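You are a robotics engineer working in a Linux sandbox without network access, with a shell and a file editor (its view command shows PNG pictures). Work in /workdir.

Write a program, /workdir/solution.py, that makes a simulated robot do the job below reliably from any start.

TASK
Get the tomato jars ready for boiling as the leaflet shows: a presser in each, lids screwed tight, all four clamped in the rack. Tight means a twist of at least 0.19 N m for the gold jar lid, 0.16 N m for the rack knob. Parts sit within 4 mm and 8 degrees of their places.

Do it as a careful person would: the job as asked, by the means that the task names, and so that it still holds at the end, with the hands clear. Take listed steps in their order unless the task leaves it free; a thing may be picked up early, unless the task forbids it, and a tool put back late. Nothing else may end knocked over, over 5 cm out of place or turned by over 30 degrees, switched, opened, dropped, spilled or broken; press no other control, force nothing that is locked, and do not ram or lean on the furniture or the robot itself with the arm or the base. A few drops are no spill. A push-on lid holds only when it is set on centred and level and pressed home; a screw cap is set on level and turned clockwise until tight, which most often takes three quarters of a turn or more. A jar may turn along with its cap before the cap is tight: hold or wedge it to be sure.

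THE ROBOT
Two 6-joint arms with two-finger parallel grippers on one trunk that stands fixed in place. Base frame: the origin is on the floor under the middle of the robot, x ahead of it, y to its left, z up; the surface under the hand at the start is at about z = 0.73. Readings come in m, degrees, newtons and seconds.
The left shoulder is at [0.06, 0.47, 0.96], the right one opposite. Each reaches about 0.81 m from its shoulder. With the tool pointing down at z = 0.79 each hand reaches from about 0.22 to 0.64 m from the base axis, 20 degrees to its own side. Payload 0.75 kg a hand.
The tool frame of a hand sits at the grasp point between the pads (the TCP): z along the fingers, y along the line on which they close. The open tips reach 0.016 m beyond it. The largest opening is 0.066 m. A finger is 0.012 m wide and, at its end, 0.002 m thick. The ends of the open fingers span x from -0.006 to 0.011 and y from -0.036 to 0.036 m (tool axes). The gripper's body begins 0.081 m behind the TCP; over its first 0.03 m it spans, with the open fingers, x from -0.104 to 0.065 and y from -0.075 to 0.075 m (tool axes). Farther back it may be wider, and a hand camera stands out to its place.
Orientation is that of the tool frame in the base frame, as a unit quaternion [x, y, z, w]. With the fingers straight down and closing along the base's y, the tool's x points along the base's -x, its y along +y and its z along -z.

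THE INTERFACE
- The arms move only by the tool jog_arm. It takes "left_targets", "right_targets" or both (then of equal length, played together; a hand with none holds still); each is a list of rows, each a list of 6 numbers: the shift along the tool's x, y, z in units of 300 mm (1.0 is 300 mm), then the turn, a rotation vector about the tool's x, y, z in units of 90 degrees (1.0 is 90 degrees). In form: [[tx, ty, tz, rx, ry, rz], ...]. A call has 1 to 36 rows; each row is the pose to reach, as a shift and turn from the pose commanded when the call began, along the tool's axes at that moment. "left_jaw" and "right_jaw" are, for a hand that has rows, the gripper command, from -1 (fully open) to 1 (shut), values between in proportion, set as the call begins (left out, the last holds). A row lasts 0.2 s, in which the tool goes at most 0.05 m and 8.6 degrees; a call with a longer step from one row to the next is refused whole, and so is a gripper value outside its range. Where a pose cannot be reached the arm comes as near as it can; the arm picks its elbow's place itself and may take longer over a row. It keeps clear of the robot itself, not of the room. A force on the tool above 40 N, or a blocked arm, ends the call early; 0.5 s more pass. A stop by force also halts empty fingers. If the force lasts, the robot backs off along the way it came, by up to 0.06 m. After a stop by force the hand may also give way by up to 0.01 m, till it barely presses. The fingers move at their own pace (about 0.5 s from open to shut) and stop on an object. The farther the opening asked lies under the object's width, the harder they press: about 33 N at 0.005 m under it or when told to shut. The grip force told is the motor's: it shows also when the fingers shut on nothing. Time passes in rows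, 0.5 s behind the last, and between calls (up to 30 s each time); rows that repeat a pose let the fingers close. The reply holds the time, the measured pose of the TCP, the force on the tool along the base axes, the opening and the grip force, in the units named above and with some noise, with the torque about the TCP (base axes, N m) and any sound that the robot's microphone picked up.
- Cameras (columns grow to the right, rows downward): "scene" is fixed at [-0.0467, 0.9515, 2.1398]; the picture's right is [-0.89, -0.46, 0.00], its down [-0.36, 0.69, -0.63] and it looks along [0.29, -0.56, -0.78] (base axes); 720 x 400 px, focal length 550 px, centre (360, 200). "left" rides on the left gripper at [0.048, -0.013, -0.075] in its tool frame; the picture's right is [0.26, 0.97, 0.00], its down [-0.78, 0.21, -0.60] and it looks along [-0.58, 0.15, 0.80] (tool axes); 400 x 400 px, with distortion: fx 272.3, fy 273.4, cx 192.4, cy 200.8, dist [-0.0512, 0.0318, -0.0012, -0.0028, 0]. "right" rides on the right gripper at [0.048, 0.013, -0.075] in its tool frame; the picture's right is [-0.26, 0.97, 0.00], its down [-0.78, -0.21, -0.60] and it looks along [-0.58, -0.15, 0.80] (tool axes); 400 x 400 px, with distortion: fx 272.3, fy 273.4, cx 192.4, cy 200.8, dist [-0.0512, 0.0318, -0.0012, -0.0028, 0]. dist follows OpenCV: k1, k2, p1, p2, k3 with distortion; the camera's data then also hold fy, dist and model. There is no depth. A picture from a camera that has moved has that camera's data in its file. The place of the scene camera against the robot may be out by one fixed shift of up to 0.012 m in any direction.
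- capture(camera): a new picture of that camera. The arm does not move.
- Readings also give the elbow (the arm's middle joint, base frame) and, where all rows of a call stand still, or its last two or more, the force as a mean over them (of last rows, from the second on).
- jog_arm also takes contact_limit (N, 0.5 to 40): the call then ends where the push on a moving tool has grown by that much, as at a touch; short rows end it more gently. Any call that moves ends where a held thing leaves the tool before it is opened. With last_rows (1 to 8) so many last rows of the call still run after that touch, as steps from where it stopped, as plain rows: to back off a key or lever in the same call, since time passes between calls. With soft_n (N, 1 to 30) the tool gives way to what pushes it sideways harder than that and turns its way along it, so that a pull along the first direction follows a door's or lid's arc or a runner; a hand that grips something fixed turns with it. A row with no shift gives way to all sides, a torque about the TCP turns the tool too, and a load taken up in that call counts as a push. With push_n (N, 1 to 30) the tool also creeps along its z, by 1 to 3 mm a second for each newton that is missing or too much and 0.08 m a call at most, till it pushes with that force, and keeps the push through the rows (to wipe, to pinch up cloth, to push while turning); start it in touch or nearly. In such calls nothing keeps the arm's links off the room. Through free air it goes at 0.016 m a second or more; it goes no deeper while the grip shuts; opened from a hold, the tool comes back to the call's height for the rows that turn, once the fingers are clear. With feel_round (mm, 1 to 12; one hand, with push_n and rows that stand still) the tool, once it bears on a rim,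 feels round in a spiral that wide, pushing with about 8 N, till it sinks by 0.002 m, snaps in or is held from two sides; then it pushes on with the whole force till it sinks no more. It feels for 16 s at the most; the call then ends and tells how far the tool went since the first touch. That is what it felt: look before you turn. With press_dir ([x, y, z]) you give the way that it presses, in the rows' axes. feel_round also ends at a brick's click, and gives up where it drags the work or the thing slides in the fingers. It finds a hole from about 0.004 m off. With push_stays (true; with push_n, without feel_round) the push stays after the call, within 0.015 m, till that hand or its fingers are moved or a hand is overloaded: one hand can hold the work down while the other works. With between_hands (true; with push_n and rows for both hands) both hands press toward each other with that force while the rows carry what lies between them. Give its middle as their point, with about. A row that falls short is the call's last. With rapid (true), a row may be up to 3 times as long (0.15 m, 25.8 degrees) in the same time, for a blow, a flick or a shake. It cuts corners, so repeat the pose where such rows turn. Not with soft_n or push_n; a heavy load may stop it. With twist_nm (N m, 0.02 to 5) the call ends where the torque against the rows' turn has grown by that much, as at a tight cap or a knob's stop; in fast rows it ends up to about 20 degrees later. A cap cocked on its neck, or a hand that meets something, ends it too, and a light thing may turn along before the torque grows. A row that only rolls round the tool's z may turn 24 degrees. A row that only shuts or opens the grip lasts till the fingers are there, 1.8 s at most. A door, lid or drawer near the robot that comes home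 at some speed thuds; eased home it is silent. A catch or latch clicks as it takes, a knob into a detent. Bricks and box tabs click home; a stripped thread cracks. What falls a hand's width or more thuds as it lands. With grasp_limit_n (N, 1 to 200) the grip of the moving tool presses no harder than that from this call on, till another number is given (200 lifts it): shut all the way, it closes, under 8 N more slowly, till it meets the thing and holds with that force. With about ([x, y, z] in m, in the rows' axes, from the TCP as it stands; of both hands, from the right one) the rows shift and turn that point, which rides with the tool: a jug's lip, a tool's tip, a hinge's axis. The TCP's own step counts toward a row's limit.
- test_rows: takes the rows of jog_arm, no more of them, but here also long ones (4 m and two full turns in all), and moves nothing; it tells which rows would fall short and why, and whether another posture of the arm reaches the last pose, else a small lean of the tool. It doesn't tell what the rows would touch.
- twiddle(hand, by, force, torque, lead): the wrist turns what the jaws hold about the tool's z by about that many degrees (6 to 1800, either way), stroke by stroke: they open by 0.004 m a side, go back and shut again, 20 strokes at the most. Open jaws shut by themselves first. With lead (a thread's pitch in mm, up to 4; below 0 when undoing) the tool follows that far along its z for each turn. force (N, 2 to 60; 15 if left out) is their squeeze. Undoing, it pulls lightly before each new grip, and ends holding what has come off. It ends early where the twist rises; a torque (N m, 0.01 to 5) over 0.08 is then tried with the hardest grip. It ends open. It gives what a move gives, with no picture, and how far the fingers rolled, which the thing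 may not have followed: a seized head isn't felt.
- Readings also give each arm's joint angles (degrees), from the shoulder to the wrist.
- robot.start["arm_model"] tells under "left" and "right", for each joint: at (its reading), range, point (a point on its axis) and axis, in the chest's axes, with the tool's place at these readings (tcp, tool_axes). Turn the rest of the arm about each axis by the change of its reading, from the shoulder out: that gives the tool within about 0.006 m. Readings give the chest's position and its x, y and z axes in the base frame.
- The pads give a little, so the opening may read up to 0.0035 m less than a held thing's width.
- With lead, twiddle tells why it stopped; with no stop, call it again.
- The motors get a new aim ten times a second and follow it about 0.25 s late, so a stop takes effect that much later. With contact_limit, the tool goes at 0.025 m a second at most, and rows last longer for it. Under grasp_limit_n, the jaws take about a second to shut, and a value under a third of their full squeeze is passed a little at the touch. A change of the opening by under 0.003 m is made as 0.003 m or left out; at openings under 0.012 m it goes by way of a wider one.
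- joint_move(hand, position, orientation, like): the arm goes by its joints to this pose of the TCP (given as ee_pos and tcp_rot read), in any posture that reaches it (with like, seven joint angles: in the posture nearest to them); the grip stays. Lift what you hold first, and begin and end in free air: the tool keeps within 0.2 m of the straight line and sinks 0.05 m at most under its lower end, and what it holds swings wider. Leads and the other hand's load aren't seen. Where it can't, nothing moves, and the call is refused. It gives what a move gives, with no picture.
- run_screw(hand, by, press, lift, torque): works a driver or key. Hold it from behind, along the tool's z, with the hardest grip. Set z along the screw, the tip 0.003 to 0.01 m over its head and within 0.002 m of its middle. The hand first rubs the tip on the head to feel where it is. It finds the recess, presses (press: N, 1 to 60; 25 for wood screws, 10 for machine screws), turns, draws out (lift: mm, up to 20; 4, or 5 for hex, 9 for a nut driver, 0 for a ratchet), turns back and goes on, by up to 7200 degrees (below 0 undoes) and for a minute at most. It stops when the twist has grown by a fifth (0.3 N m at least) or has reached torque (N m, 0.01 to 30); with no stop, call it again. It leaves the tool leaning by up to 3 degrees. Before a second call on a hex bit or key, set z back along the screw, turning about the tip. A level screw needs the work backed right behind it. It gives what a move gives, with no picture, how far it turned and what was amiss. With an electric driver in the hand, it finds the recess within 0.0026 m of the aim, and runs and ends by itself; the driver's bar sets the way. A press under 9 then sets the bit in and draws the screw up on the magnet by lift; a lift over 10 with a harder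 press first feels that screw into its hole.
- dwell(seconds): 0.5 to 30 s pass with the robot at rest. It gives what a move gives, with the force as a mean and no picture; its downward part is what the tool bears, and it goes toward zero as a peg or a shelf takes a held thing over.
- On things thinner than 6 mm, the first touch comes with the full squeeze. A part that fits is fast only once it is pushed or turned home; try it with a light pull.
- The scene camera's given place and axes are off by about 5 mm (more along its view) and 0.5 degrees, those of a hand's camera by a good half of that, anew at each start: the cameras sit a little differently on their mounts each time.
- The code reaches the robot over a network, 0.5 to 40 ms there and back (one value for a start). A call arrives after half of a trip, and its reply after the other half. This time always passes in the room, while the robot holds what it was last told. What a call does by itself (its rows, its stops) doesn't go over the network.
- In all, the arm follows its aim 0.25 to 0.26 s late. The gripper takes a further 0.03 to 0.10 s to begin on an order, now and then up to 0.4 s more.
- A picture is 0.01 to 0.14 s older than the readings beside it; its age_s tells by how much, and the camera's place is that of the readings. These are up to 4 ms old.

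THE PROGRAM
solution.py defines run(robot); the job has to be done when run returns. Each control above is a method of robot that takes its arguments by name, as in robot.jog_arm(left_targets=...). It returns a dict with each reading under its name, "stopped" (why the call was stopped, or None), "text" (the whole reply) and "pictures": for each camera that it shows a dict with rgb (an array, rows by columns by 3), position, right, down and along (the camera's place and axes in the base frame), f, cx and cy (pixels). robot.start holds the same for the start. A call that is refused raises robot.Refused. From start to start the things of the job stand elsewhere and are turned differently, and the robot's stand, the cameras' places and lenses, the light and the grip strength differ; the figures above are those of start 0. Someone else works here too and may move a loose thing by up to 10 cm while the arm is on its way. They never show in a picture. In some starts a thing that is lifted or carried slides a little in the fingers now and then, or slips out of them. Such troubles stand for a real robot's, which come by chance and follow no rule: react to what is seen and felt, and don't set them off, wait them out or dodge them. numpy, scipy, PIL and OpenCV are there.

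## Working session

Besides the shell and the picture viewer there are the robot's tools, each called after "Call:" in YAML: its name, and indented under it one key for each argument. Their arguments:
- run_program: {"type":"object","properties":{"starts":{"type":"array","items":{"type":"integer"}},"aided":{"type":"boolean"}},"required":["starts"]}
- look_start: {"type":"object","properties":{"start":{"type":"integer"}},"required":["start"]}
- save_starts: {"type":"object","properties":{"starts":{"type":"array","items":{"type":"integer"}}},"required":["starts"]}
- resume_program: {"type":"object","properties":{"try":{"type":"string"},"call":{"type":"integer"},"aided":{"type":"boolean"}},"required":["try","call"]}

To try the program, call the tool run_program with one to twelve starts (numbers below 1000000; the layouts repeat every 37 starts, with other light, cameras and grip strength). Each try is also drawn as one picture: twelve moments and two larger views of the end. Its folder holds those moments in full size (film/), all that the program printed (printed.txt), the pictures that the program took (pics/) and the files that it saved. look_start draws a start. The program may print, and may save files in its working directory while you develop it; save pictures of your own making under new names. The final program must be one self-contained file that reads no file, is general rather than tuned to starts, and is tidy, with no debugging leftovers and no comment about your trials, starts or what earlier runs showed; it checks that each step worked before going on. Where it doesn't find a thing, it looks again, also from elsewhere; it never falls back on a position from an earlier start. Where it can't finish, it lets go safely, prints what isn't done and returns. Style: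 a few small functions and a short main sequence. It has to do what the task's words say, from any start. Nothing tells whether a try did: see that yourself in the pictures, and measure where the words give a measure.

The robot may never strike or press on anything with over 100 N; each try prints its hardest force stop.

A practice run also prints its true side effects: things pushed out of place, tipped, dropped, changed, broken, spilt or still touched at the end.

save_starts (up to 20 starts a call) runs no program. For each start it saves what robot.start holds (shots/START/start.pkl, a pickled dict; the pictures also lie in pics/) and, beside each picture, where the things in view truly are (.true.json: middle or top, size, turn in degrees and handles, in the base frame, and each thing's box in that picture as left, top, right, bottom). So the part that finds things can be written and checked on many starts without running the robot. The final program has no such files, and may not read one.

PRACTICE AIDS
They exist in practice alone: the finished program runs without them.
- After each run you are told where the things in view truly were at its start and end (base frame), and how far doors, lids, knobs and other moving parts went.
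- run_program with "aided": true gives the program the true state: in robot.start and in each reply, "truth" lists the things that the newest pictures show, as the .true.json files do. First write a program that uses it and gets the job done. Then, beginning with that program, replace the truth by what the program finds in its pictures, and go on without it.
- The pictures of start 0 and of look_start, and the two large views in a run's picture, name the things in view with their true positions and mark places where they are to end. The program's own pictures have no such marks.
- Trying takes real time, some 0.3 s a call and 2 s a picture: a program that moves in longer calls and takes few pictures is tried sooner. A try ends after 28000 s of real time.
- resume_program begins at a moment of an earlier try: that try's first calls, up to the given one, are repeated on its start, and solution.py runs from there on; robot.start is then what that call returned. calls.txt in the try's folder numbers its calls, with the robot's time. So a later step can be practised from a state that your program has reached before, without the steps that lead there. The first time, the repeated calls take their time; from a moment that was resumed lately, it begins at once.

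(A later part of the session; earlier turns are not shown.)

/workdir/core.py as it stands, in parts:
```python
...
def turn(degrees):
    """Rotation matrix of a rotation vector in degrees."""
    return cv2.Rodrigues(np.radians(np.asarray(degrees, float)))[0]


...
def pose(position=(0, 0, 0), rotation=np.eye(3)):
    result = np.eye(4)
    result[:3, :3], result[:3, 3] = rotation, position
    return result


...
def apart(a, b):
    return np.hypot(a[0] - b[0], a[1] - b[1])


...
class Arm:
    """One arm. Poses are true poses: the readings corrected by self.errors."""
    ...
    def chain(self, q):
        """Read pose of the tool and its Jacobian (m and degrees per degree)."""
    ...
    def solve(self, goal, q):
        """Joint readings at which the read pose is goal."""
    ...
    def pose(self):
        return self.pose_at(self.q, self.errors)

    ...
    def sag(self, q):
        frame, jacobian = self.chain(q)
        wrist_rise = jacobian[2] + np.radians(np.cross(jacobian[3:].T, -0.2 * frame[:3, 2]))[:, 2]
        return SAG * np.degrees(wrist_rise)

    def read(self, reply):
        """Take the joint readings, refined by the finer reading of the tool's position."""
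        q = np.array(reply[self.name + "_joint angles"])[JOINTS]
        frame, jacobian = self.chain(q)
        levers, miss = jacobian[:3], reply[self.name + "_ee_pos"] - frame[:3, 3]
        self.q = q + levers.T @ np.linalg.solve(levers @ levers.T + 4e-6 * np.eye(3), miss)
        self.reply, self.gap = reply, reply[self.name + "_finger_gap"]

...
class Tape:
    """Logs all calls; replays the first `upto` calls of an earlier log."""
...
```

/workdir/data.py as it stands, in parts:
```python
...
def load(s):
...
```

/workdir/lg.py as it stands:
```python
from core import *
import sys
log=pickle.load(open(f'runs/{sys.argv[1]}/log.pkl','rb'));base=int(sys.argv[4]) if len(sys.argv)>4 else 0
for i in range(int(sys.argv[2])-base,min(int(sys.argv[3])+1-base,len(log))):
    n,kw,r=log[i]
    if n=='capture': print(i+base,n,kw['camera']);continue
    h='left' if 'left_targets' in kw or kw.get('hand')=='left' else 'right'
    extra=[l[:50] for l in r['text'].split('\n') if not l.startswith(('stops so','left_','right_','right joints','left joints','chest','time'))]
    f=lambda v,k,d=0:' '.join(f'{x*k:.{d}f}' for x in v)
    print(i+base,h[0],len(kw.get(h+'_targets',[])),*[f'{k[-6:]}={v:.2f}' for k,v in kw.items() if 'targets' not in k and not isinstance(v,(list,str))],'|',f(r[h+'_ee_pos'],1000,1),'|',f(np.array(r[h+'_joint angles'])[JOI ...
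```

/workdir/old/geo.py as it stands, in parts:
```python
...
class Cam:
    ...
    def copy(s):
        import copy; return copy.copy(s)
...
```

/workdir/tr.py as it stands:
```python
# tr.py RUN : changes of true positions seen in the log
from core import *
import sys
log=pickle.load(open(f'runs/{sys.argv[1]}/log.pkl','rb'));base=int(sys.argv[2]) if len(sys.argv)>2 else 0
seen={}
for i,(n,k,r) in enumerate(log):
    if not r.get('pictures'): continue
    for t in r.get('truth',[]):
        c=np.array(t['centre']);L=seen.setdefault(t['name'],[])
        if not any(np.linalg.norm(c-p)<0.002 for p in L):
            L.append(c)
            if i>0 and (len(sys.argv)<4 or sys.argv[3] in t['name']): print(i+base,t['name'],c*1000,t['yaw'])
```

```bash
cd /workdir && sed -i "s/t\['yaw'\])/t.get('yaw'))/" tr.py && cat > ang.py <<'EOF'
# ang.py RUN... : how far each lid was turned on its jar
from core import *
import sys
for run in sys.argv[1:]:
    log=pickle.load(open(f'runs/{run}/log.pkl','rb'));H={};rack=None
    for i,(n,k,r) in enumerate(log):
        if not r.get('pictures') or 'truth' not in r: continue
        T=r['truth']
        for t in T:
            if t['name']=='boiling rack': rack=t['centre']
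        for l in T:
            if l['name']=='gold jar lid' and 0.81<l['centre'][2]<0.8205 and 'yaw' in l:
                for j in T:
                    if j['name']=='small tomato jar' and apart(j['centre'],l['centre'])<0.003 and 'yaw' in j:
                        key=2*int(l['centre'][1]>rack[1])+int(l['centre'][0]<rack[0])
                        e=(round(l['centre'][2]*1000),(j['yaw']-l['yaw'])%360);L=H.setdefault(key,[])
                        if not L or L[-1][1:]!=e: L.append((i,*e))
    print(run,{k:(int((L[-1][2]-[e for e in L if e[1]>=819][-1][2]-180)%360+180),L[-1][1]) for k,L in sorted(H.items()) if any(e[1]>=819 for e in L)})
EOF
python ang.py 034_start{3,5,8,14,17}; cat runs/034_start5/printed.txt | head; tail -3 runs/034_start5/calls.txt; python - <<'EOF'
import pickle
log=pickle.load(open('/workdir/runs/034_start5/log.pkl','rb'))
r=[r for n,k,r in log if r.get('pictures')][-1]
for t in r['truth'][:12]: print(t)
EOF
```

```text
034_start3 {0: (349, 815), 1: (352, 815), 2: (360, 819), 3: (360, 819)}
034_start5 {0: (347, 815), 1: (346, 815), 2: (352, 815), 3: (353, 815)}
034_start8 {0: (351, 815), 1: (349, 815), 2: (348, 815), 3: (351, 815)}
034_start14 {0: (354, 815), 1: (350, 815), 2: (349, 815), 3: (353, 815)}
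034_start17 {0: (353, 815), 1: (355, 815), 2: (351, 815), 3: (349, 815)}
1091 2101.4 s jog_arm
1092 2101.4 s capture
1093 2105.6 s jog_arm
{'name': 'boiling rack', 'centre': [0.304, 0.002, 0.794], 'size': [0.204, 0.204, 0.127], 'yaw': -93.0, 'tilt': 0, 'foot_top_z': [0.73, 0.857]}
{'name': 'small tomato jar', 'centre': [0.351, 0.045, 0.778], 'size': [0.057, 0.057, 0.082], 'yaw': 53.0, 'tilt': 0, 'foot_top_z': [0.737, 0.819]}
{'name': 'jar presser', 'centre': [0.259, 0.051, 0.807], 'size': [0.04, 0.04, 0.017], 'yaw': 118.0, 'tilt': 0, 'foot_top_z': [0.799, 0.816]}
{'name': 'small tomato jar', 'centre': [0.255, -0.043, 0.778], 'size': [0.057, 0.057, 0.082], 'yaw': 116.0, 'tilt': 0, 'foot_top_z': [0.737, 0.819]}
{'name': 'small tomato jar', 'centre': [0.26, 0.051, 0.778], 'size': [0.057, 0.057, 0.082], 'yaw': -127.0, 'tilt': 0, 'foot_top_z': [0.737, 0.819]}
{'name': 'jar presser', 'centre': [0.353, 0.045, 0.807], 'size': [0.04, 0.04, 0.017], 'yaw': -38.0, 'tilt': 0, 'foot_top_z': [0.799, 0.816]}
{'name': 'small tomato jar', 'centre': [0.346, -0.046, 0.778], 'size': [0.057, 0.057, 0.082], 'yaw': 70.0, 'tilt': 0, 'foot_top_z': [0.737, 0.819]}
{'name': 'jar presser', 'centre': [0.254, -0.044, 0.807], 'size': [0.04, 0.04, 0.017], 'yaw': 155.0, 'tilt': 0, 'foot_top_z': [0.799, 0.816]}
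{'name': 'clamp plate', 'centre': [0.304, 0.003, 0.832], 'size': [0.116, 0.11, 0.021], 'yaw': 137.0, 'tilt': 0, 'foot_top_z': [0.821, 0.842]}
{'name': 'gold jar lid', 'centre': [0.255, -0.043, 0.815], 'size': [0.056, 0.056, 0.012], 'yaw': -17.0, 'tilt': 0, 'foot_top_z': [0.809, 0.821]}
{'name': 'gold jar lid', 'centre': [0.346, -0.046, 0.815], 'size': [0.056, 0.056, 0.012], 'yaw': 14.0, 'tilt': 0, 'foot_top_z': [0.809, 0.821]}
{'name': 'gold jar lid', 'centre': [0.351, 0.045, 0.815], 'size': [0.056, 0.056, 0.012], 'yaw': 36.0, 'tilt': 0, 'foot_top_z': [0.809, 0.821]}
```

```bash
cd /workdir && ls old | tr '\n' ' '; echo; for r in runs/01[3-9]* runs/02[0-3]*; do echo "$r $(wc -c < $r/printed.txt) $(grep -c . $r/calls.txt)"; done
```

```text
e1.py e2.py e4.py e5.py e6.py e7.py e8.py err.py err2.py fing.py geo.py kin.py lib0.py mot.py mot2.py mot3.py rackfit.py src_ctx3 stiff.py t1.py t10.py t11.py t2.py t20.py t21.py t22.py t23.py t24.py t25.py t26.py t27.py t28.py t29.py t3.py t4.py t5.py t6.py t7.py t8.py t9.py 
runs/013_start0 5830 76
runs/014_start0 4736 281
runs/015_start0 5790 335
runs/016_start0 1358 300
runs/017_start0 4056 326
runs/018_start0 3003 329
runs/019_start0 3463 490
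runs/020_start0 1732 541
runs/021_start0 2004 583
runs/022_start0 2339 651
runs/023_start0 2328 548
```

```bash
cd /workdir && for r in 014 015 016 017 018; do echo "=== $r"; tail -n 32 runs/${r}_start0/solution.py | grep -v "^$" | cut -c1-190 | tail -n 18; echo "--"; tail -n 14 runs/${r}_start0/printed.txt | cut -c1-160; done
```

```text
=== 014
    park(L);save_state(robot,L,R);print('state',robot.n+149)
    t=T(robot,'gold jar lid')[0];cup=C[0];c=np.array(t['centre'])
    g=pose(c+[0,0,0.0115],pointing(heading(c-R.shoulder)))
    R.move(shifted(g,[0,0,0.12]),within=0.01);R.look()
    R.move(shifted(g,[0,0,0.04]),within=0.001);R.look()
    R.move(g,within=0.001,speed=0.01);rep('at',R)
    R.grip(0);rep('grip',R);held=np.linalg.inv(R.pose)@pose(c)
    R.move(shifted(g,[0,0,0.15]),within=0.01);R.look()
    d=pose(cup+[0,0,0.081+0.006]-[0,0,0]+[0,0,held[2,3]],pointing(heading(cup-R.shoulder)))
    R.move(shifted(d,[0,0,0.06]),within=0.01);R.look()
    roll_to(R,-160);d=rolled(R,d,-160)
    R.move(shifted(d,[0,0,0.006]),within=0.0008,speed=0.012);rep('over',R);R.look()
    def both(): print('    ',brief([near(truths(robot,n),cup+[0,0,0.08]) for n in('gold jar lid','small tomato jar','boiling rack')]))
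    both()
    R.glide(shifted(R.pose,[0,0,-0.018]),speed=0.004);rep('down',R);R.look();both()
    save_state(robot,L,R);print('state',robot.n+149)
    for k in range(8):
        twist(R,40,push_n=8);rep('turn %.0f'%R.q[5],R);R.look();both()
--
119 turn -82 [326.12 -52.44 829.87] gap 54.8 32.9 F [-2.0, -3.5, 9.8] T [-0.15, 0.04, 0.24] []
     [([0.326, -0.052, 0.818], 150.0, 0), ([0.326, -0.052, 0.778], -105.0, 0), ([0.282, -0.005, 0.794], -93.0, 0)]
121 turn -42 [325.9  -52.37 829.47] gap 54.8 32.4 F [-0.1, -2.5, 9.8] T [-0.16, 0.14, 0.21] []
     [([0.326, -0.052, 0.817], 110.0, 0), ([0.326, -0.052, 0.778], -105.0, 0), ([0.282, -0.005, 0.794], -93.0, 0)]
123 turn -2 [325.84 -52.63 829.31] gap 54.8 32.9 F [-0.8, -1.3, 10.0] T [-0.27, -0.04, 0.2] []
     [([0.326, -0.052, 0.817], 70.0, 0), ([0.326, -0.052, 0.778], -105.0, 0), ([0.282, -0.005, 0.794], -93.0, 0)]
125 turn 38 [325.96 -52.79 828.94] gap 54.8 32.7 F [-3.6, -6.6, 10.6] T [-0.25, -0.19, 0.23] []
     [([0.326, -0.053, 0.817], 30.0, 0), ([0.326, -0.053, 0.778], -106.0, 0), ([0.282, -0.005, 0.794], -93.0, 0)]
127 turn 78 [325.83 -52.86 828.39] gap 54.8 33.0 F [2.2, 2.3, 12.7] T [-0.65, 0.31, 0.28] []
     [([0.326, -0.053, 0.816], -10.0, 1), ([0.326, -0.053, 0.778], -106.0, 1), ([0.282, -0.005, 0.794], -93.0, 0)]
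129 turn 118 [325.33 -52.45 828.01] gap 54.8 33.1 F [-1.7, -2.4, 11.9] T [-0.48, 0.33, 0.27] []
     [([0.326, -0.053, 0.816], -50.0, 1), ([0.326, -0.053, 0.778], -106.0, 1), ([0.282, -0.005, 0.794], -93.0, 0)]
131 turn 158 [325.83 -51.54 827.71] gap 54.8 32.9 F [3.9, 3.8, 13.6] T [-0.25, 0.39, 0.28] []
     [([0.326, -0.052, 0.815], -90.0, 1), ([0.326, -0.052, 0.778], -107.0, 1), ([0.282, -0.005, 0.794], -93.0, 0)]
=== 015
def roll_to(arm,roll):
    q=arm.q.copy();q[5]=roll;arm.follow(np.linspace(arm.q,q,int(abs(roll-arm.q[5])/7.5)+3))
def twist(arm,by,step=6,hold=0,**kw):
    n=int(np.ceil(abs(by)/step));q0=arm.q[5]
    st=arm.jog([[0,0,0,0,0,by*k/n/90] for k in list(range(1,n+1))+[n]*hold],**kw)
    arm.command=arm.command+[0,0,0,0,0,arm.q[5]-q0];return st
def main(robot):
    L,R=load_state(robot,'014_start0',265)
    R.read(robot.start)
    cup=np.array([0.326,-0.052,0.738])
    def both(): print('    ',brief([near(truths(robot,n),cup+[0,0,0.08]) for n in('gold jar lid','small tomato jar','boiling rack')]))
    rep('start',R)
    R.grip(0.063);rep('open',R);R.look();both()
    twist(R,-300,20);rep('back',R);R.look();both()
    R.grip(0);rep('grip',R);R.look();both()
    for k in range(24):
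        twist(R,12,4,hold=2,push_n=6);rep('turn %.1f'%R.q[5],R);R.look();both()
        if abs(R.reply['right_torque'][2])>0.75: break
--
41 turn 74.3 [325.86 -52.52 817.19] gap 53.6 32.7 F [0.85, -0.16, 9.17] T [-0.5, 0.07, 0.25] []
     [([0.325, -0.052, 0.815], 55.0, 0), ([0.325, -0.052, 0.778], 39.0, 0), ([0.282, -0.005, 0.794], -93.0, 0)]
43 turn 86.2 [325.69 -52.67 817.12] gap 53.6 32.9 F [0.07, -1.88, 8.02] T [-0.48, 0.11, 0.23] []
     [([0.325, -0.052, 0.815], 43.0, 0), ([0.325, -0.052, 0.778], 27.0, 0), ([0.282, -0.005, 0.794], -93.0, 0)]
45 turn 98.2 [325.93 -52.93 817.15] gap 53.6 33.9 F [1.53, -0.18, 8.84] T [-0.09, 0.2, 0.17] []
     [([0.325, -0.052, 0.815], 31.0, 0), ([0.325, -0.052, 0.778], 15.0, 0), ([0.282, -0.005, 0.794], -93.0, 0)]
47 turn 110.6 [325.83 -53.34 817.13] gap 53.6 33.5 F [-0.21, -2.49, 8.42] T [-0.16, 0.25, 0.27] []
     [([0.325, -0.052, 0.815], 18.0, 0), ([0.325, -0.052, 0.778], 3.0, 0), ([0.282, -0.005, 0.794], -93.0, 0)]
49 turn 122.4 [325.62 -53.26 817.11] gap 53.6 32.9 F [-0.47, -3.66, 9.02] T [-0.04, 0.16, 0.21] []
     [([0.325, -0.052, 0.815], 7.0, 0), ([0.325, -0.052, 0.778], -9.0, 0), ([0.282, -0.005, 0.794], -93.0, 0)]
51 turn 134.3 [324.44 -53.1  817.21] gap 53.6 33.2 F [-1.89, -4.28, 8.7] T [-0.22, 0.11, 0.22] []
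     [([0.324, -0.052, 0.815], -5.0, 0), ([0.324, -0.052, 0.778], -21.0, 0), ([0.282, -0.005, 0.794], -93.0, 0)]
53 turn 146.3 [324.45 -53.28 817.2 ] gap 53.6 33.0 F [0.36, -1.09, 8.93] T [-0.24, 0.13, 0.24] []
     [([0.325, -0.052, 0.815], -17.0, 0), ([0.325, -0.052, 0.778], -32.0, 0), ([0.282, -0.005, 0.794], -93.0, 0)]
=== 016
    n=int(np.ceil(abs(by)/step));q0=arm.q[5]
    st=arm.jog([[0,0,0,0,0,by*k/n/90] for k in list(range(1,n+1))+[n]*hold],**kw)
    arm.command=arm.command+[0,0,0,0,0,arm.q[5]-q0];return st
def main(robot):
    L,R=load_state(robot,'014_start0',265)
    R.read(robot.start)
    cup=np.array([0.326,-0.052,0.738])
    def both(): print('    ',[(t['centre'][2],t['yaw'],t['tilt']) for t in [near(truths(robot,n),cup+[0,0,0.08]) for n in('gold jar lid','small tomato jar','boiling rack')]])
    at=R.pose
    R.grip(0.063);rep('open',R);R.command=R.q+R.sag(R.q)
    roll_to(R,-160)
    R.move(shifted(rolled(R,at,-160),[0,0,0.0]),within=0.001,speed=0.005);rep('back',R)
    R.grip(0);rep('grip',R);R.look();both()
    save_state(robot,L,R);print('state',robot.n)
    twist(R,0.001,4,hold=8,push_n=22);rep('push',R)
    for k in range(16):
        twist(R,12,4,hold=2,push_n=22);rep('turn %.1f'%R.q[5],R);R.look();both()
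        if abs(R.reply['right_torque'][2])>0.9: break
--
7 grip [326.15 -52.46 828.48] gap 54.6 32.7 F [-1.14, -1.17, -0.56] T [0.21, -0.08, -0.07] []
     [(0.815, -40.0, 0), (0.778, -57.0, 0), (0.794, -93.0, 0)]
state 8
9 push [334.62 -45.29 815.6 ] gap 51.6 21.4 F [-2.35, -4.88, 11.83] T [-0.37, 0.13, 0.03] []
10 turn -148.5 [344.29 -44.29 805.29] gap 45.2 27.1 F [1.97, -4.15, 14.99] T [-0.21, 0.08, 0.29] []
     [(0.815, -42.0, 0), (0.778, -52.0, 0), (0.794, -93.0, 0)]
12 turn -137.0 [352.08 -47.32 791.61] gap 39.6 31.1 F [5.85, -3.63, 14.01] T [-0.08, 0.2, 0.4] []
     [(0.816, -51.0, 3), (0.779, -52.0, 3), (0.794, -93.0, 0)]
14 turn -125.0 [356.45 -51.07 779.5 ] gap 0.0 22.8 F [7.09, -5.3, 13.98] T [0.09, -0.01, 0.04] ['stopped in row 5 (right hand): the held thing left the tool; th
     [(0.818, -54.0, 22), (0.784, -42.0, 22), (0.794, -93.0, 0)]
16 turn -113.9 [366.71 -51.26 763.01] gap 0.0 22.4 F [-3.22, -9.01, 8.28] T [-0.03, 0.28, 0.19] []
     [(0.819, -52.0, 20), (0.784, -40.0, 20), (0.794, -93.0, 0)]
18 turn -105.1 [365.61 -48.69 760.5 ] gap 0.0 23.0 F [-11.7, -25.32, 25.46] T [2.08, -0.43, 2.14] []
     [(0.819, -57.0, 20), (0.784, -45.0, 20), (0.794, -98.0, 0)]
=== 017
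    at=R.pose
    R.jog([[0,0,-0.010/0.3*k/4,0,0,0] for k in range(1,5)]);rep('eased',R)
    R.grip(FULL_GAP);rep('open',R);R.command=R.q+R.sag(R.q)
    R.move(shifted(at,[0,0,0.03]),within=0.002,speed=0.01)
    roll_to(R,-160);g=rolled(R,at,-160);g=shifted(g,-g[:3,0]*0.002+[0,0,-0.003])
    R.move(shifted(g,[0,0,0.03]),within=0.001,speed=0.005)
    R.move(g,within=0.001,speed=0.008);rep('back',R)
    R.grip(0);rep('grip',R);R.look();both()
    save_state(robot,L,R);print('state',robot.n+265)
    q0=R.q.copy();lever=R.sag(q0)/2.1;print('lever',lever,q0)
    for k in [0,1,2,3,4,5,6,7,8]:
        c=q0+R.sag(q0)-lever*k
        R.send(list(np.linspace(R.command,c,4))[1:]+[c]*3);rep('k %d'%k,R);print('      dq',R.q-q0,'cmd-q',R.command-R.q)
        if R.gap<0.053 or R.reply['right_ft_force'][2]>28: break
    R.look();both()
    for k in range(10):
        twist(R,6,2,hold=3);rep('turn %.1f'%R.q[5],R);R.look();both()
        if abs(R.reply['right_torque'][2])>0.9 or R.gap<0.053: break
--
32 turn -137.3 [323.67 -55.15 815.37] gap 54.0 32.9 F [-4.33, -6.86, 25.03] T [0.12, -0.24, 0.34] []
     [([0.324, -0.055, 0.815], -116.0, 0), ([0.324, -0.055, 0.778], -132.0, 0)]
34 turn -131.6 [323.68 -55.33 815.36] gap 54.0 33.1 F [-2.73, -4.83, 25.47] T [-0.06, -0.37, 0.44] []
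     [([0.324, -0.055, 0.815], -122.0, 0), ([0.324, -0.055, 0.778], -138.0, 0)]
36 turn -125.7 [323.57 -55.33 815.34] gap 54.0 33.7 F [-2.94, -4.42, 25.47] T [-0.08, -0.39, 0.41] []
     [([0.324, -0.055, 0.815], -128.0, 0), ([0.324, -0.055, 0.778], -144.0, 0)]
38 turn -119.4 [323.98 -55.21 815.37] gap 54.0 33.3 F [-2.93, -5.4, 25.26] T [-0.06, -0.11, 0.34] []
     [([0.325, -0.055, 0.815], -134.0, 0), ([0.325, -0.055, 0.778], -150.0, 0)]
40 turn -113.4 [324.3  -55.33 815.47] gap 54.0 33.1 F [-1.32, -3.52, 26.14] T [-0.19, -0.19, 0.38] []
     [([0.325, -0.055, 0.815], -141.0, 0), ([0.325, -0.055, 0.778], -156.0, 0)]
42 turn -107.2 [323.99 -55.13 815.37] gap 54.0 33.5 F [-2.24, -4.86, 25.63] T [0.02, -0.31, 0.37] []
     [([0.325, -0.055, 0.815], -147.0, 0), ([0.325, -0.055, 0.778], -162.0, 0)]
44 turn -101.1 [323.8  -54.94 815.37] gap 54.0 33.3 F [-0.66, -1.78, 25.91] T [-0.09, -0.17, 0.36] []
     [([0.324, -0.055, 0.815], -153.0, 0), ([0.325, -0.055, 0.778], -168.0, 0)]
=== 018
    def both(): print('    ',[(t['centre'],t['yaw'],t['tilt']) for t in [near(truths(robot,n),cup+[0,0,0.08]) for n in('gold jar lid','small tomato jar')]])
    R.grip(FULL_GAP);rep('open',R)
    g=rolled(R,pose([0.3252,-0.0528,0.837],pointing(heading(cup-R.shoulder))),-160)
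    R.move(shifted(g,[0,0,0.015]),within=0.002,speed=0.01)
    R.grip(0.044)
    for k in range(3): twist(R,6,2,hold=3);rep('free %.1f'%R.q[5],R)
    g=rolled(R,g,R.q[5])
    R.move(shifted(g,[0,0,0.006]),within=0.0008,speed=0.005);rep('over',R);print(difference(g,R.pose))
    R.glide(shifted(g,[0,0,-0.001]),speed=0.003);rep('on',R);R.look();both();print(difference(g,R.pose))
    save_state(robot,L,R);print('state',robot.n+280)
    q0=R.q.copy();lever=R.sag(q0)/2.1
    for k in [3,6,8.5]:
        c=q0+R.sag(q0)-lever*k
        R.send(list(np.linspace(R.command,c,4))[1:]+[c]*3);rep('k %d'%k,R);print('      dq',R.q-q0)
    R.look();both()
    for k in range(10):
        twist(R,6,2,hold=3);rep('turn %.1f'%R.q[5],R);R.look();both()
        if abs(R.reply['right_torque'][2])>0.9 or R.pose[2,3]<0.83: break
--
20 turn -118.6 [324.86 -52.29 837.63] gap 44.0 0.1 F [-0.89, -1.71, 33.74] T [-0.06, -0.33, 0.4] []
     [([0.326, -0.052, 0.815], -113.0, 0), ([0.326, -0.052, 0.778], -108.0, 0)]
22 turn -112.6 [324.96 -52.19 837.66] gap 44.0 0.0 F [-0.39, -1.25, 33.8] T [-0.04, -0.31, 0.42] []
     [([0.326, -0.052, 0.815], -119.0, 0), ([0.326, -0.052, 0.778], -110.0, 0)]
24 turn -106.8 [325.08 -52.14 837.6 ] gap 44.0 0.0 F [-0.65, -0.95, 33.98] T [-0.1, -0.35, 0.39] []
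     [([0.326, -0.052, 0.815], -125.0, 0), ([0.326, -0.052, 0.778], -115.0, 0)]
26 turn -100.8 [325.17 -52.05 837.61] gap 44.0 0.1 F [0.41, 0.07, 34.62] T [-0.2, -0.21, 0.43] []
     [([0.326, -0.052, 0.815], -131.0, 0), ([0.326, -0.052, 0.778], -121.0, 0)]
28 turn -94.5 [325.37 -52.05 837.54] gap 44.0 0.0 F [3.49, 4.56, 35.17] T [-0.33, -0.13, 0.44] []
     [([0.326, -0.052, 0.815], -137.0, 0), ([0.326, -0.052, 0.778], -126.0, 0)]
30 turn -88.7 [325.38 -52.14 837.54] gap 44.0 0.0 F [3.93, 4.95, 35.5] T [-0.34, -0.08, 0.46] []
     [([0.326, -0.053, 0.815], -143.0, 0), ([0.326, -0.053, 0.778], -132.0, 0)]
32 turn -82.8 [325.39 -52.33 837.53] gap 44.0 0.0 F [2.95, 3.86, 35.59] T [-0.35, -0.14, 0.44] []
     [([0.326, -0.053, 0.815], -149.0, 0), ([0.326, -0.053, 0.778], -137.0, 0)]
```

```bash
cd /workdir && for s in 5 8 14 12; do n=$(grep -m1 gripped runs/034_start$s/log.txt | cut -d' ' -f1); python lg.py 034_start$s $n $((n+6)); echo; done; python - <<'EOF'
from core import *
log=pickle.load(open('runs/034_start1/log.pkl','rb'))
print(np.array(log[78][1]['right_targets'])*[300,300,300,90,90,90]); print(log[78][2]['text'])
print(log[80][2]['right_torque'])
EOF
```

```text
77 r 3 ht_jaw=1.00 | 511.4 -91.2 833.8 | 40 47 62 0 58 4 | 7.5 | 1 -0 4 | -0.09
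78 r 5 | 506.7 -94.1 838.7 | 40 46 61 0 62 4 | 7.5 | 6 4 -13 | 0.09
79 r 6 | 512.5 -88.5 855.0 | 40 45 60 0 61 5 | 7.5 | 12 9 -10 | 0.06
80 r 20 | 302.8 1.2 850.9 | 65 35 80 -7 54 33 | 7.5 | 7 15 -11 | 0.1
81 r 4 | 303.4 3.4 850.1 | 65 35 81 -6 53 32 | 7.5 | -4 -5 -3 | -0.05
82 r 4 | 303.2 3.2 848.1 | 65 35 80 -6 53 32 | 7.5 | -5 -15 -4 | 0.1
83 r 12 | 304.3 4.0 832.6 | 65 36 81 -6 50 33 | 7.5 | -0 -2 1 | 0.07

76 r 3 ht_jaw=1.00 | 531.9 -43.1 830.1 | 43 48 63 -4 41 8 | 7.5 | 1 -1 2 | 0.03
77 r 9 | 528.1 -44.9 895.8 | 43 44 56 -3 54 7 | 7.5 | 3 3 -13 | -0.08
78 r 8 | 532.8 -42.8 917.4 | 43 43 56 -3 54 6 | 7.5 | 3 5 -13 | -0.09
79 r 21 | 292.5 -2.5 916.4 | 69 22 93 -23 43 45 | 7.5 | 5 11 -10 | 0.21
80 r 9 | 295.9 1.8 849.0 | 69 29 96 -27 33 52 | 7.5 | -0 2 -1 | -0.09
81 r 4 | 293.7 -2.3 840.9 | 69 29 97 -27 33 51 | 7.5 | -1 -3 -2 | 0.11
82 r 10 | 295.7 0.2 829.8 | 69 31 97 -28 31 53 | 7.5 | -0 0 -0 | -0.04

73 r 3 ht_jaw=1.00 | 531.6 -51.3 829.4 | 42 48 63 -0 42 4 | 7.2 | -4 -2 4 | 0.0
74 r 12 | 528.1 -52.6 925.5 | 42 43 53 0 60 4 | 7.2 | -0 0 -14 | -0.06
75 r 8 | 532.0 -50.4 947.0 | 42 41 53 -0 59 4 | 7.2 | -0 1 -12 | -0.06
76 r 21 | 297.2 -10.1 945.4 | 68 19 91 -18 48 39 | 7.2 | 9 15 -8 | 0.1
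77 r 11 | 299.5 -7.2 847.8 | 68 28 97 -24 33 47 | 7.2 | -1 2 -1 | -0.07
78 r 4 | 298.3 -8.6 844.2 | 67 28 97 -23 33 46 | 7.2 | -1 1 -2 | -0.13
79 r 12 | 300.5 -6.4 830.4 | 67 30 98 -25 30 48 | 7.2 | 0 2 2 | 0.03

77 l 3 ft_jaw=1.00 | 478.9 1.4 830.3 | 49 49 61 -3 47 3 | 7.6 | 1 -4 4 | -0.06
78 l 4 | 476.8 4.6 830.5 | 49 49 60 -3 49 3 | 7.6 | -1 1 -12 | 0.07
79 l 6 | 479.0 2.8 836.0 | 49 48 60 -4 48 3 | 7.6 | 1 -0 -13 | 0.03
80 l 17 | 299.7 1.7 846.4 | 66 29 95 -17 34 30 | 7.6 | 7 -14 -11 | -0.02
81 l 4 | 298.5 -1.6 847.6 | 67 29 95 -18 34 31 | 7.6 | 6 -13 -10 | -0.01
82 l 12 | 300.2 -4.5 835.7 | 67 30 95 -19 31 33 | 7.6 | 2 -3 -0 | 0.01
83 l 3 ft_jaw=0.55 | 300.1 -3.0 834.5 | 67 30 95 -19 31 33 | 15.5 | -1 4 0 | -0.14

[[  -5.74   -0.83   -6.73   -0.04   -0.58    0.06]
 [ -11.39   -1.66  -13.53   -0.08   -1.16    0.12]
 [ -15.98   -1.61  -21.22   -0.08   -1.17    0.12]
 [ -22.74   -1.55  -32.56   -0.08   -1.17    0.12]
 [ -30.93   -1.48  -46.33   -0.08   -1.18    0.12]
 [ -39.82   -1.4   -61.32   -0.08   -1.19    0.12]
 [ -48.69   -1.32  -76.3    -0.08   -1.19    0.12]
 [ -56.81   -1.24  -90.07   -0.07   -1.2     0.12]
 [ -63.49   -1.18 -101.41   -0.07   -1.2     0.13]
 [ -68.     -1.14 -109.1    -0.07   -1.2     0.13]
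 [ -69.65   -1.13 -111.94   -0.07   -1.2     0.13]
 [ -69.65   -1.13 -111.94   -0.07   -1.2     0.13]]
time: 157.7
left_ee_pos: [0.3, 0.2686, 0.9796]
left_tcp_rot: [0.729, 0.659, -0.124, 0.139]
left_ft_force: [-4.1, 1.6, -0.7]
left_torque: [-0.05, -0.06, 0.03]
left_finger_gap: 0.066
left_grip_force: 0.1
left_joint angles: [28.1, -13.3, 0.0, 122.8, 21.4, 61.6, -76.4]
left_elbow: [0.0501, 0.4751, 1.2659]
right_ee_pos: [0.5052, -0.0123, 0.8485]
right_tcp_rot: [-0.372, 0.902, 0.086, 0.2]
right_ft_force: [1.8, 1.6, -1.6]
right_torque: [-0.11, 0.11, -0.01]
right_finger_gap: 0.0075
right_grip_force: 21.0
right_joint angles: [45.8, 49.0, 0.0, 57.0, -0.1, 49.0, 1.0]
right_elbow: [0.2448, -0.28, 1.112]
right joints allow a turn about the tool's z of: [170.0, -170.0]
chest position: [-0.0001, -0.0, 0.96]
chest axes: [[1.0, 0.0, -0.0001], [0.0, 1.0, 0.0], [0.0001, 0.0, 1.0]]
stops so far: 1, the hardest at 40 N
stopped in row 9 (right hand): the force on the tool passed its limit at 40 N (the readings are from after the stop); the commanded pose is now the measured one
[0.18, -0.08, -0.09]
```

```bash
cd /workdir && cat > t46.py <<'EOF'
from dv import *
import re,sys
ANG={3:[349,352],5:[347,346,352,353],8:[351,349,348,351],14:[354,350,349,353],17:[353,355,351,349]}
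for s,A in ANG.items():
    run=f'034_start{s}';log=pickle.load(open(f'runs/{run}/log.pkl','rb'));txt=open(f'runs/{run}/log.txt').read()
    for c,ang in enumerate(A):
        a=int(re.search(rf'(\d+) == tighten_lid \[{c}\]',txt)[1]);b=int(re.search(rf'(\d+) done tightening lid {c+1}',txt)[1])
        h='right' if c<2 else 'left';rows=[];free=[]
        for i in range(a+1,b):
            n,k,r=log[i]
            if h+'_targets' not in k: continue
            t=np.array(k[h+'_targets']);z=Rotation.from_quat(r[h+'_tcp_rot']).as_matrix()[:,2]
            if len(t)==4 and abs(t[-1,5]*90-27)<.1 and not r['stopped']:
                rows.append([*r[h+'_ft_force'],*r[h+'_torque'],-z@r[h+'_torque']])
            if t[-1,5]*90<-60: free.append(-z@r[h+'_torque'])
        R=np.array(rows);run_,st=R[1:10],R[13:]
        print(s,c,ang,'free %.2f'%np.mean(free),'run Tz %.2f t6 %.2f'%(run_[:,5].mean(),run_[:,6].mean()),'| n',len(st),'Fz %.0f/%.0f'%(st[:,2].mean(),st[:,2].max()),'Fl %.0f/%.0f'%(np.hypot(*st[:,:2].T).mean(),np.hypot(*st[:,:2].T).max()),'Tz %.2f t6 %.2f sd %.2f max %.2f'%(st[:,5].mean(),st[:,6].mean(),st[:,6].std(),st[:,6].max()),'Txy',st[:,3:5].mean(0))
EOF
python t46.py
```

```text
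3 0 349 free -0.12 run Tz 0.10 t6 0.10 | n 11 Fz 33/34 Fl 4/7 Tz 0.26 t6 0.27 sd 0.03 max 0.34 Txy [-0.03  0.29]
3 1 352 free -0.09 run Tz 0.09 t6 0.09 | n 11 Fz 33/36 Fl 3/8 Tz 0.29 t6 0.30 sd 0.07 max 0.38 Txy [-0.11  0.09]
5 0 347 free -0.11 run Tz 0.20 t6 0.20 | n 14 Fz 32/35 Fl 4/13 Tz 0.38 t6 0.38 sd 0.04 max 0.44 Txy [-0.25 -0.12]
5 1 346 free -0.12 run Tz 0.21 t6 0.20 | n 13 Fz 33/35 Fl 5/11 Tz 0.37 t6 0.37 sd 0.03 max 0.42 Txy [-0.15 -0.15]
5 2 352 free -0.09 run Tz 0.14 t6 0.14 | n 11 Fz 34/36 Fl 4/10 Tz 0.33 t6 0.33 sd 0.06 max 0.44 Txy [0.06 0.04]
5 3 353 free -0.10 run Tz 0.11 t6 0.10 | n 16 Fz 33/36 Fl 3/10 Tz 0.30 t6 0.31 sd 0.05 max 0.37 Txy [0.23 0.14]
8 0 351 free -0.11 run Tz 0.14 t6 0.14 | n 15 Fz 33/39 Fl 4/11 Tz 0.31 t6 0.31 sd 0.03 max 0.37 Txy [-0.08  0.11]
8 1 349 free -0.10 run Tz 0.15 t6 0.16 | n 11 Fz 34/36 Fl 3/5 Tz 0.35 t6 0.36 sd 0.03 max 0.40 Txy [-0.12  0.11]
8 2 348 free -0.10 run Tz 0.04 t6 0.05 | n 16 Fz 34/36 Fl 4/14 Tz 0.20 t6 0.21 sd 0.06 max 0.31 Txy [ 0.25 -0.3 ]
8 3 351 free -0.08 run Tz 0.09 t6 0.08 | n 21 Fz 33/36 Fl 3/6 Tz 0.19 t6 0.20 sd 0.05 max 0.28 Txy [ 0.1  -0.32]
14 0 354 free -0.09 run Tz 0.15 t6 0.15 | n 15 Fz 33/39 Fl 5/12 Tz 0.37 t6 0.37 sd 0.05 max 0.53 Txy [-0.13  0.07]
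14 1 350 free -0.10 run Tz 0.17 t6 0.17 | n 11 Fz 35/36 Fl 3/5 Tz 0.40 t6 0.39 sd 0.04 max 0.46 Txy [-0.24 -0.04]
14 2 349 free -0.13 run Tz 0.13 t6 0.12 | n 11 Fz 33/38 Fl 4/9 Tz 0.30 t6 0.31 sd 0.05 max 0.39 Txy [ 0.11 -0.11]
14 3 353 free -0.16 run Tz 0.11 t6 0.11 | n 15 Fz 33/38 Fl 3/7 Tz 0.29 t6 0.30 sd 0.05 max 0.39 Txy [0.23 0.02]
17 0 353 free -0.10 run Tz 0.13 t6 0.14 | n 15 Fz 35/40 Fl 6/10 Tz 0.32 t6 0.33 sd 0.04 max 0.41 Txy [-0.21  0.19]
17 1 355 free -0.08 run Tz 0.13 t6 0.13 | n 27 Fz 32/40 Fl 4/10 Tz 0.29 t6 0.30 sd 0.06 max 0.44 Txy [-0.18  0.18]
17 2 351 free -0.15 run Tz 0.12 t6 0.13 | n 11 Fz 33/38 Fl 5/8 Tz 0.32 t6 0.33 sd 0.03 max 0.38 Txy [ 0.27 -0.13]
17 3 349 free -0.11 run Tz 0.13 t6 0.13 | n 14 Fz 34/37 Fl 5/9 Tz 0.30 t6 0.32 sd 0.05 max 0.37 Txy [0.42 0.01]
```

```bash
cd /workdir && cat > t47.py <<'EOF'
from dv import *
import sys
def track(run):
    log=pickle.load(open(f'runs/{run}/log.pkl','rb'));t=Tape(None,run,0);out={}
    for h in('left','right'):
        a=Arm(t,h);cmd=None;R=[]
        for i,(n,k,r) in enumerate(log):
            if i==0: cmd=a.chain(a.q)[0];continue
            if h+'_targets' not in k: continue
            q0=a.q.copy();a.read(r)
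            if r['stopped'] or 'push_n' in k or 'out of reach' in r['text']: break
            row=np.array(k[h+'_targets'][-1]);cmd=cmd@pose(row[:3]*.3,turn(row[3:]*90))
            c=a.solve(cmd,a.q);J=a.chain(a.q)[1]
            tau=np.degrees(J[:3].T)@r[h+'_ft_force']+J[3:].T@r[h+'_torque']
            R.append(np.r_[i,a.q,c,tau,a.sag(a.q),q0])
        out[h]=np.array(R)
    return out
if __name__=='__main__':
  D={}
  for s in (1,3,5,8,12,14,17,23):
    D[s]=track(f'034_start{s}')
    for h,R in D[s].items():
        e=R[:,7:13]-R[:,1:7];tau=R[:,13:19];sag=R[:,19:25];mv=R[:,1:7]-R[:,25:31]
        K=[];S=[];G=[];res=[]
        for j in range(6):
            A=np.c_[-tau[:,j],sag[:,j],np.ones(len(R))];x=np.linalg.lstsq(A,e[:,j],rcond=None)[0];K.append(1/x[0])
            m=np.abs(mv[:,j])>0.15;m&=np.abs(mv[:,j])<8
            A=np.c_[np.sign(mv[:,j]),sag[:,j],np.ones(len(R))][m];x=least_squares(lambda x:A@x-e[m,j],np.zeros(3),loss='cauchy',f_scale=.05).x;S.append(x[0]);G.append(x[1]);res.append(np.median(np.abs(A@x-e[m,j])))
        print(s,h[0],len(R),'K',np.array(K),'stick',np.array(S),'sag',np.array(G[1:3]),'res',np.array(res))
  pickle.dump(D,open('v/track.pkl','wb'))
EOF
python t47.py
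```

```text
1 l 118 K [ 4.73  6.11 11.07  3.48 37.54  0.42] stick [ 0.28  0.06  0.46 -0.15  0.15  0.29] sag [ 1.64 -2.33] res [0.09 0.27 0.18 0.73 0.25 0.31]
1 r 28 K [ 2.67 19.15 16.25  4.62 25.93  0.34] stick [ 0.3   0.77 -0.02 -0.05  0.29  0.1 ] sag [ 3.07 -6.07] res [0.04 0.02 0.04 0.17 0.35 0.14]
3 l 310 K [ 2.25  4.16  6.84  2.05 33.47  0.42] stick [0.27 0.64 0.1  0.01 0.12 0.13] sag [ 1.07 -0.7 ] res [0.04 0.19 0.28 0.34 0.24 0.21]
3 r 242 K [ 2.28  4.21  5.07  1.5  15.74  0.41] stick [ 0.3   0.76  0.46 -0.04  0.01 -0.02] sag [ 0.87 -1.49] res [0.07 0.12 0.27 0.41 0.22 0.24]
5 l 359 K [   2.56    4.62    5.31    2.55 -157.56    0.37] stick [ 0.25  0.86  0.44 -0.03  0.02  0.03] sag [0.3  0.15] res [0.11 0.19 0.23 0.19 0.19 0.26]
5 r 166 K [  1.97   4.26   5.76   4.87 123.91   0.44] stick [ 0.32  0.69  0.32 -0.06  0.02  0.06] sag [ 2.31 -1.01] res [0.06 0.13 0.21 0.31 0.19 0.21]
8 l 218 K [ 3.84  5.31  7.84 49.3  77.56  0.71] stick [ 0.26  0.9   0.57 -0.1   0.13  0.01] sag [0.54 0.06] res [0.09 0.2  0.55 0.2  0.23 0.18]
8 r 204 K [ 2.11  4.09  5.18  2.96 24.32  0.38] stick [0.25 0.72 0.34 0.02 0.22 0.24] sag [ 2.02 -2.32] res [0.11 0.28 0.28 0.25 0.23 0.26]
12 l 146 K [ 3.26  5.25  9.84  7.41 96.35  0.45] stick [ 0.3   0.02  0.35 -0.1   0.05  0.19] sag [ 1.16 -4.74] res [0.06 0.21 0.23 0.31 0.26 0.24]
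12 r 35 K [ 1.78 -3.67  8.73  3.39 56.24  0.73] stick [ 0.26 -0.24  0.34 -0.11 -0.24 -0.1 ] sag [  1.28 -25.75] res [0.04 0.12 0.12 0.24 0.1  0.12]
14 l 326 K [ 2.27  4.2   4.43  8.27 46.47  0.36] stick [ 0.31  0.81  0.35 -0.08  0.06  0.27] sag [ 1.25 -0.88] res [0.08 0.17 0.21 0.35 0.19 0.27]
14 r 145 K [ 2.11  4.28  6.01  1.58 25.55  0.47] stick [ 0.3   0.59  0.46 -0.03  0.15  0.19] sag [0.17 1.27] res [0.07 0.22 0.26 0.29 0.22 0.25]
17 l 348 K [ 2.14  4.45  4.62  6.4  49.2   0.34] stick [ 0.31  0.73  0.31 -0.05  0.03  0.27] sag [ 1.81 -0.09] res [0.07 0.16 0.19 0.3  0.19 0.23]
17 r 164 K [   2.1     3.98    4.89    1.23 -280.34    0.44] stick [ 0.31  0.7   0.29  0.25 -0.04  0.2 ] sag [ 0.89 -0.33] res [0.06 0.14 0.14 0.46 0.2  0.25]
23 l 41 K [ 5.06 16.18 18.41  1.45 43.81  0.46] stick [ 0.18  0.83  0.04 -0.02  0.15 -0.04] sag [ 0.88 22.87] res [0.04 0.03 0.14 0.23 0.36 0.19]
23 r 66 K [ 2.22 -4.93 44.26  2.64  7.16  0.68] stick [ 0.48  0.75  0.15 -0.2  -0.4  -0.1 ] sag [ 1.09 -3.66] res [0.1  0.12 0.28 0.43 0.13 0.26]
```

```bash
cd /workdir && cat > t47.py <<'EOF'
from dv import *
import sys
def track(run):
    log=pickle.load(open(f'runs/{run}/log.pkl','rb'));t=Tape(None,run,0);out={}
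    for h in('left','right'):
        a=Arm(t,h);R=[];tau0=None
        for i,(n,k,r) in enumerate(log):
            if h+'_targets' not in k: continue
            q0=a.q.copy();a.read(r);J=a.chain(a.q)[1]
            tau=np.degrees(J[:3].T)@r[h+'_ft_force']+J[3:].T@r[h+'_torque']
            row=np.array(k[h+'_targets'][-1])
            if not(r['stopped'] or 'push_n' in k or 'out of reach' in r['text']) and tau0 is not None and 1e-4<np.abs(row).max() and np.abs(row[:3]).max()<.1 and np.abs(row[3:]).max()<.05:
                c=a.solve(a.chain(q0)[0]@pose(row[:3]*.3,turn(row[3:]*90)),q0)
                R.append(np.r_[i,c-q0,a.q-q0,tau-tau0,tau,r[h+'_ft_force']])
            tau0=tau
        out[h]=np.array(R)
    return out
if __name__=='__main__':
  D={}
  for s in (1,3,5,8,12,14,17,23):
    D[s]=track(f'034_start{s}')
    for h,R in D[s].items():
        if len(R)<30: continue
        dc,dq,dt,tau=R[:,1:7],R[:,7:13],R[:,13:19],R[:,19:25];K=[];S=[];res=[];B=[]
        for j in range(6):
            e=dc[:,j]-dq[:,j];k=least_squares(lambda k:k*e+dt[:,j],[1.],loss='cauchy',f_scale=.3).x[0];K.append(k);res.append(np.median(np.abs(k*e+dt[:,j])))
            free=R[:,27]<8;p=np.median(tau[free&(dq[:,j]>.15),j]);m=np.median(tau[free&(dq[:,j]<-.15),j]);S.append((m-p)/2);B.append((m+p)/2)
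        print(s,h[0],len(R),'K',np.array(K),'fric',np.array(S),'bias',np.array(B[1:3]),'res',np.array(res[:5]))
  pickle.dump(D,open('v/track.pkl','wb'))
EOF
python t47.py 2>/dev/null
```

```text
1 l 44 K [ 0.05  1.82  4.44 -0.07  1.34  0.13] fric [ 0.08  1.04  2.77 -0.1  -0.05  0.07] bias [-0.42  1.24] res [0.29 1.01 1.03 0.12 0.94]
3 l 189 K [1.07 2.86 3.84 0.31 1.32 0.19] fric [ 0.26  1.37  1.47 -0.02 -0.11  0.05] bias [0.35 0.34] res [0.26 0.89 1.08 0.14 0.82]
3 r 65 K [0.92 4.17 4.88 0.25 1.06 0.28] fric [ 0.26  2.46  2.57 -0.04 -0.56  0.08] bias [0.61 0.69] res [0.26 0.54 1.01 0.15 0.49]
5 l 225 K [0.92 3.58 5.18 0.12 2.29 0.07] fric [ 0.26  2.    2.26 -0.05 -0.34  0.05] bias [0.47 0.29] res [0.3  0.88 1.46 0.14 0.74]
5 r 125 K [0.91 1.44 5.83 0.08 1.91 0.15] fric [ 0.36  0.6   1.9  -0.06 -0.57  0.08] bias [-0.46  0.57] res [0.27 0.86 1.22 0.14 0.98]
8 l 341 K [0.84 2.99 4.73 0.07 1.23 0.1 ] fric [ 0.23  1.54  2.25  0.   -0.24  0.05] bias [0.1  0.76] res [0.3  0.78 1.18 0.14 0.67]
8 r 154 K [0.9  3.97 4.55 0.12 1.64 0.11] fric [ 0.3   4.92  2.05 -0.04 -0.4   0.06] bias [3.39 0.63] res [0.23 0.58 1.01 0.13 0.58]
12 l 73 K [0.79 2.1  3.16 0.34 1.16 0.08] fric [ 0.16  1.14  2.38 -0.06 -0.47  0.08] bias [0.91 1.29] res [0.35 1.39 1.34 0.16 0.96]
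14 l 182 K [0.68 2.81 3.29 0.17 1.58 0.06] fric [ 0.35  1.62  1.68 -0.07 -0.08  0.08] bias [0.2  0.22] res [0.3  0.77 1.38 0.12 0.62]
14 r 104 K [0.94 2.08 4.1  0.2  0.81 0.15] fric [ 0.33  1.35  2.65 -0.1  -0.53  0.07] bias [-0.43  1.12] res [0.27 0.85 1.09 0.12 0.65]
17 l 151 K [0.95 2.15 4.89 0.01 1.5  0.11] fric [ 0.34  1.4   1.8  -0.07 -0.14  0.07] bias [0.17 0.58] res [0.25 0.65 1.4  0.15 0.69]
17 r 184 K [ 0.87  3.36  3.84 -0.02  1.81  0.14] fric [ 0.28  0.85  1.85 -0.03 -0.32  0.05] bias [-0.67  0.31] res [0.23 0.82 1.33 0.11 0.66]
23 l 179 K [1.05 2.27 3.05 0.43 1.28 0.09] fric [ 0.24  1.09  1.51 -0.07 -0.27  0.08] bias [0.6  0.42] res [0.3  0.93 1.4  0.13 0.83]
```

```bash
cd /workdir && cat > t48.py <<'EOF'
from dv import *
import re,sys
ANG={3:[349,352],5:[347,346,352,353],8:[351,349,348,351],14:[354,350,349,353],17:[353,355,351,349]}
for s,A in ANG.items():
    run=f'034_start{s}';log=pickle.load(open(f'runs/{run}/log.pkl','rb'));txt=open(f'runs/{run}/log.txt').read()
    for c,ang in enumerate(A):
        a=int(re.search(rf'(\d+) == tighten_lid \[{c}\]',txt)[1]);b=int(re.search(rf'(\d+) done tightening lid {c+1}',txt)[1])
        h='right' if c<2 else 'left';arm=Arm(Tape(None,run,0),h);lag=0;S=[];last=-5;arm.read([r for n,k,r in log[:a+1] if h+'_ee_pos' in r][-1]);free=[]
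        for i in range(a+1,b):
            n,k,r=log[i]
            if h+'_targets' not in k: continue
            t=np.array(k[h+'_targets']);q0=arm.q.copy();arm.read(r)
            if len(t)==4 and abs(t[-1,5]*90-27)<.1 and not r['stopped']:
                if i>last+1: S.append([]);lag=0
                lag+=27-arm.mirror*(arm.q[5]-q0[5]);S[-1].append(lag);last=i
        print(s,c,ang,' | '.join(' '.join('%.1f'%x for x in L) for L in S))
EOF
python t48.py
```

```text
3 0 349 0.9 0.8 0.8 0.7 0.6 0.9 0.8 0.8 0.8 0.7 1.0 0.6 | 1.1 1.2 0.9 0.8 1.0 1.3 | 1.1 1.2 1.2 1.4 1.2 1.3
3 1 352 0.6 0.6 0.6 0.5 0.7 0.5 0.5 0.4 0.4 0.6 0.8 0.5 | 1.0 1.0 0.6 1.0 1.2 1.1 | 1.1 1.0 1.3 1.0 0.9 0.9
5 0 347 0.5 0.7 0.9 0.8 0.5 0.8 0.6 0.4 0.5 0.9 0.8 0.5 | 1.2 0.8 1.1 | 1.3 1.1 1.2 1.2 1.0 0.9 | 1.3 1.0 1.4 1.1 1.2 1.2
5 1 346 0.7 0.6 0.6 0.4 0.5 0.4 0.7 0.7 0.3 0.5 0.3 0.4 | 1.2 1.1 1.2 1.2 1.2 1.3 | 1.0 0.8 | 0.9 0.9 0.8 1.2 0.9 0.6
5 2 352 0.7 0.9 0.7 0.6 0.4 0.7 0.4 0.5 0.6 0.7 0.6 0.7 | 1.1 1.1 1.2 1.0 1.2 1.3 | 0.9 1.0 1.2 1.0 1.0 1.0
5 3 353 0.4 0.2 0.6 0.7 0.3 0.2 0.2 0.4 0.5 0.2 0.4 0.5 | 0.9 1.0 0.8 0.9 0.8 1.1 | 0.8 0.7 0.3 1.1 1.1 | 0.9 1.1 1.0 0.9 0.8 1.2
8 0 351 0.6 0.7 0.7 0.7 0.7 0.7 0.7 0.6 0.7 0.6 0.7 0.6 | 1.1 1.0 0.8 0.9 1.0 0.9 | 0.9 1.0 1.0 1.3 | 1.1 1.0 0.8 1.0 1.2 1.2
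8 1 349 0.6 0.6 1.1 0.8 1.1 0.4 0.5 0.7 0.9 0.6 0.9 0.8 | 0.7 0.9 0.7 0.9 0.9 0.8 | 1.1 1.1 1.0 1.1 1.2 1.2
8 2 348 0.4 0.6 0.5 0.6 0.6 0.5 0.7 0.7 0.5 0.7 0.5 0.6 | 1.1 1.0 1.1 1.1 0.8 1.0 | 1.0 0.8 0.9 0.9 0.6 | 0.8 0.7 1.0 1.0 0.9 0.9
8 3 351 0.6 0.8 0.7 0.6 0.8 0.5 0.6 0.7 0.6 0.8 0.7 0.5 | 0.7 0.6 0.6 0.7 0.7 | 0.7 0.6 0.5 1.0 0.7 | 0.8 0.5 0.7 0.8 0.6 0.6 | 0.9 0.8 0.5 0.7 1.1 1.1
14 0 354 0.5 0.3 0.1 0.4 0.4 0.4 0.2 0.2 0.4 0.4 0.2 0.2 | 0.7 0.8 0.9 0.9 | 1.0 1.0 1.0 1.1 1.2 0.9 | 0.9 1.2 0.9 0.8 1.1 1.3
14 1 350 0.7 0.7 0.6 0.5 0.4 0.8 0.6 0.7 0.7 0.8 0.4 0.7 | 0.7 1.0 1.0 1.0 0.9 1.0 | 1.1 1.1 1.0 1.1 1.0 1.1
14 2 349 0.6 0.7 0.6 0.7 0.9 0.9 0.9 0.9 0.8 0.9 0.8 0.8 | 1.1 1.1 1.2 0.9 1.1 1.1 | 1.2 0.9 1.1 1.3 1.1 1.0
14 3 353 0.9 0.8 0.9 0.7 1.0 0.7 0.8 0.7 0.7 0.7 0.7 0.5 | 0.9 0.8 0.9 0.6 1.1 0.7 | 1.3 1.2 1.1 0.9 | 1.1 1.1 0.9 1.0 0.9 1.1
17 0 353 0.6 0.6 0.6 0.5 0.7 0.7 0.8 0.5 0.7 0.6 0.3 0.5 | 0.9 1.0 0.9 0.9 0.8 1.0 | 1.1 0.9 1.0 1.3 | 1.0 0.9 1.0 1.1 1.0 0.9
17 1 355 0.7 0.9 0.8 0.8 0.9 0.8 0.6 0.7 0.3 0.4 0.4 0.5 | 1.1 1.0 1.1 | 0.7 1.2 1.0 1.3 | 0.7 0.9 0.7 1.0 0.7 1.1 | 0.7 0.9 0.9 0.7 1.1 | 1.1 1.1 1.0 1.1 | 1.0 1.1 1.1 1.2 0.8 0.8
17 2 351 0.5 0.5 0.3 0.7 0.7 0.6 0.7 0.4 0.4 0.5 0.5 0.4 | 1.3 1.5 1.5 1.4 1.5 1.3 | 1.3 1.3 1.3 1.1 1.1 1.1
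17 3 349 0.4 0.3 0.4 0.2 0.4 0.4 0.2 0.4 0.4 0.4 0.5 0.5 | 0.8 0.8 1.3 1.1 1.0 0.9 | 1.2 1.3 1.1 | 1.1 1.2 1.0 0.6 1.0 1.2
```

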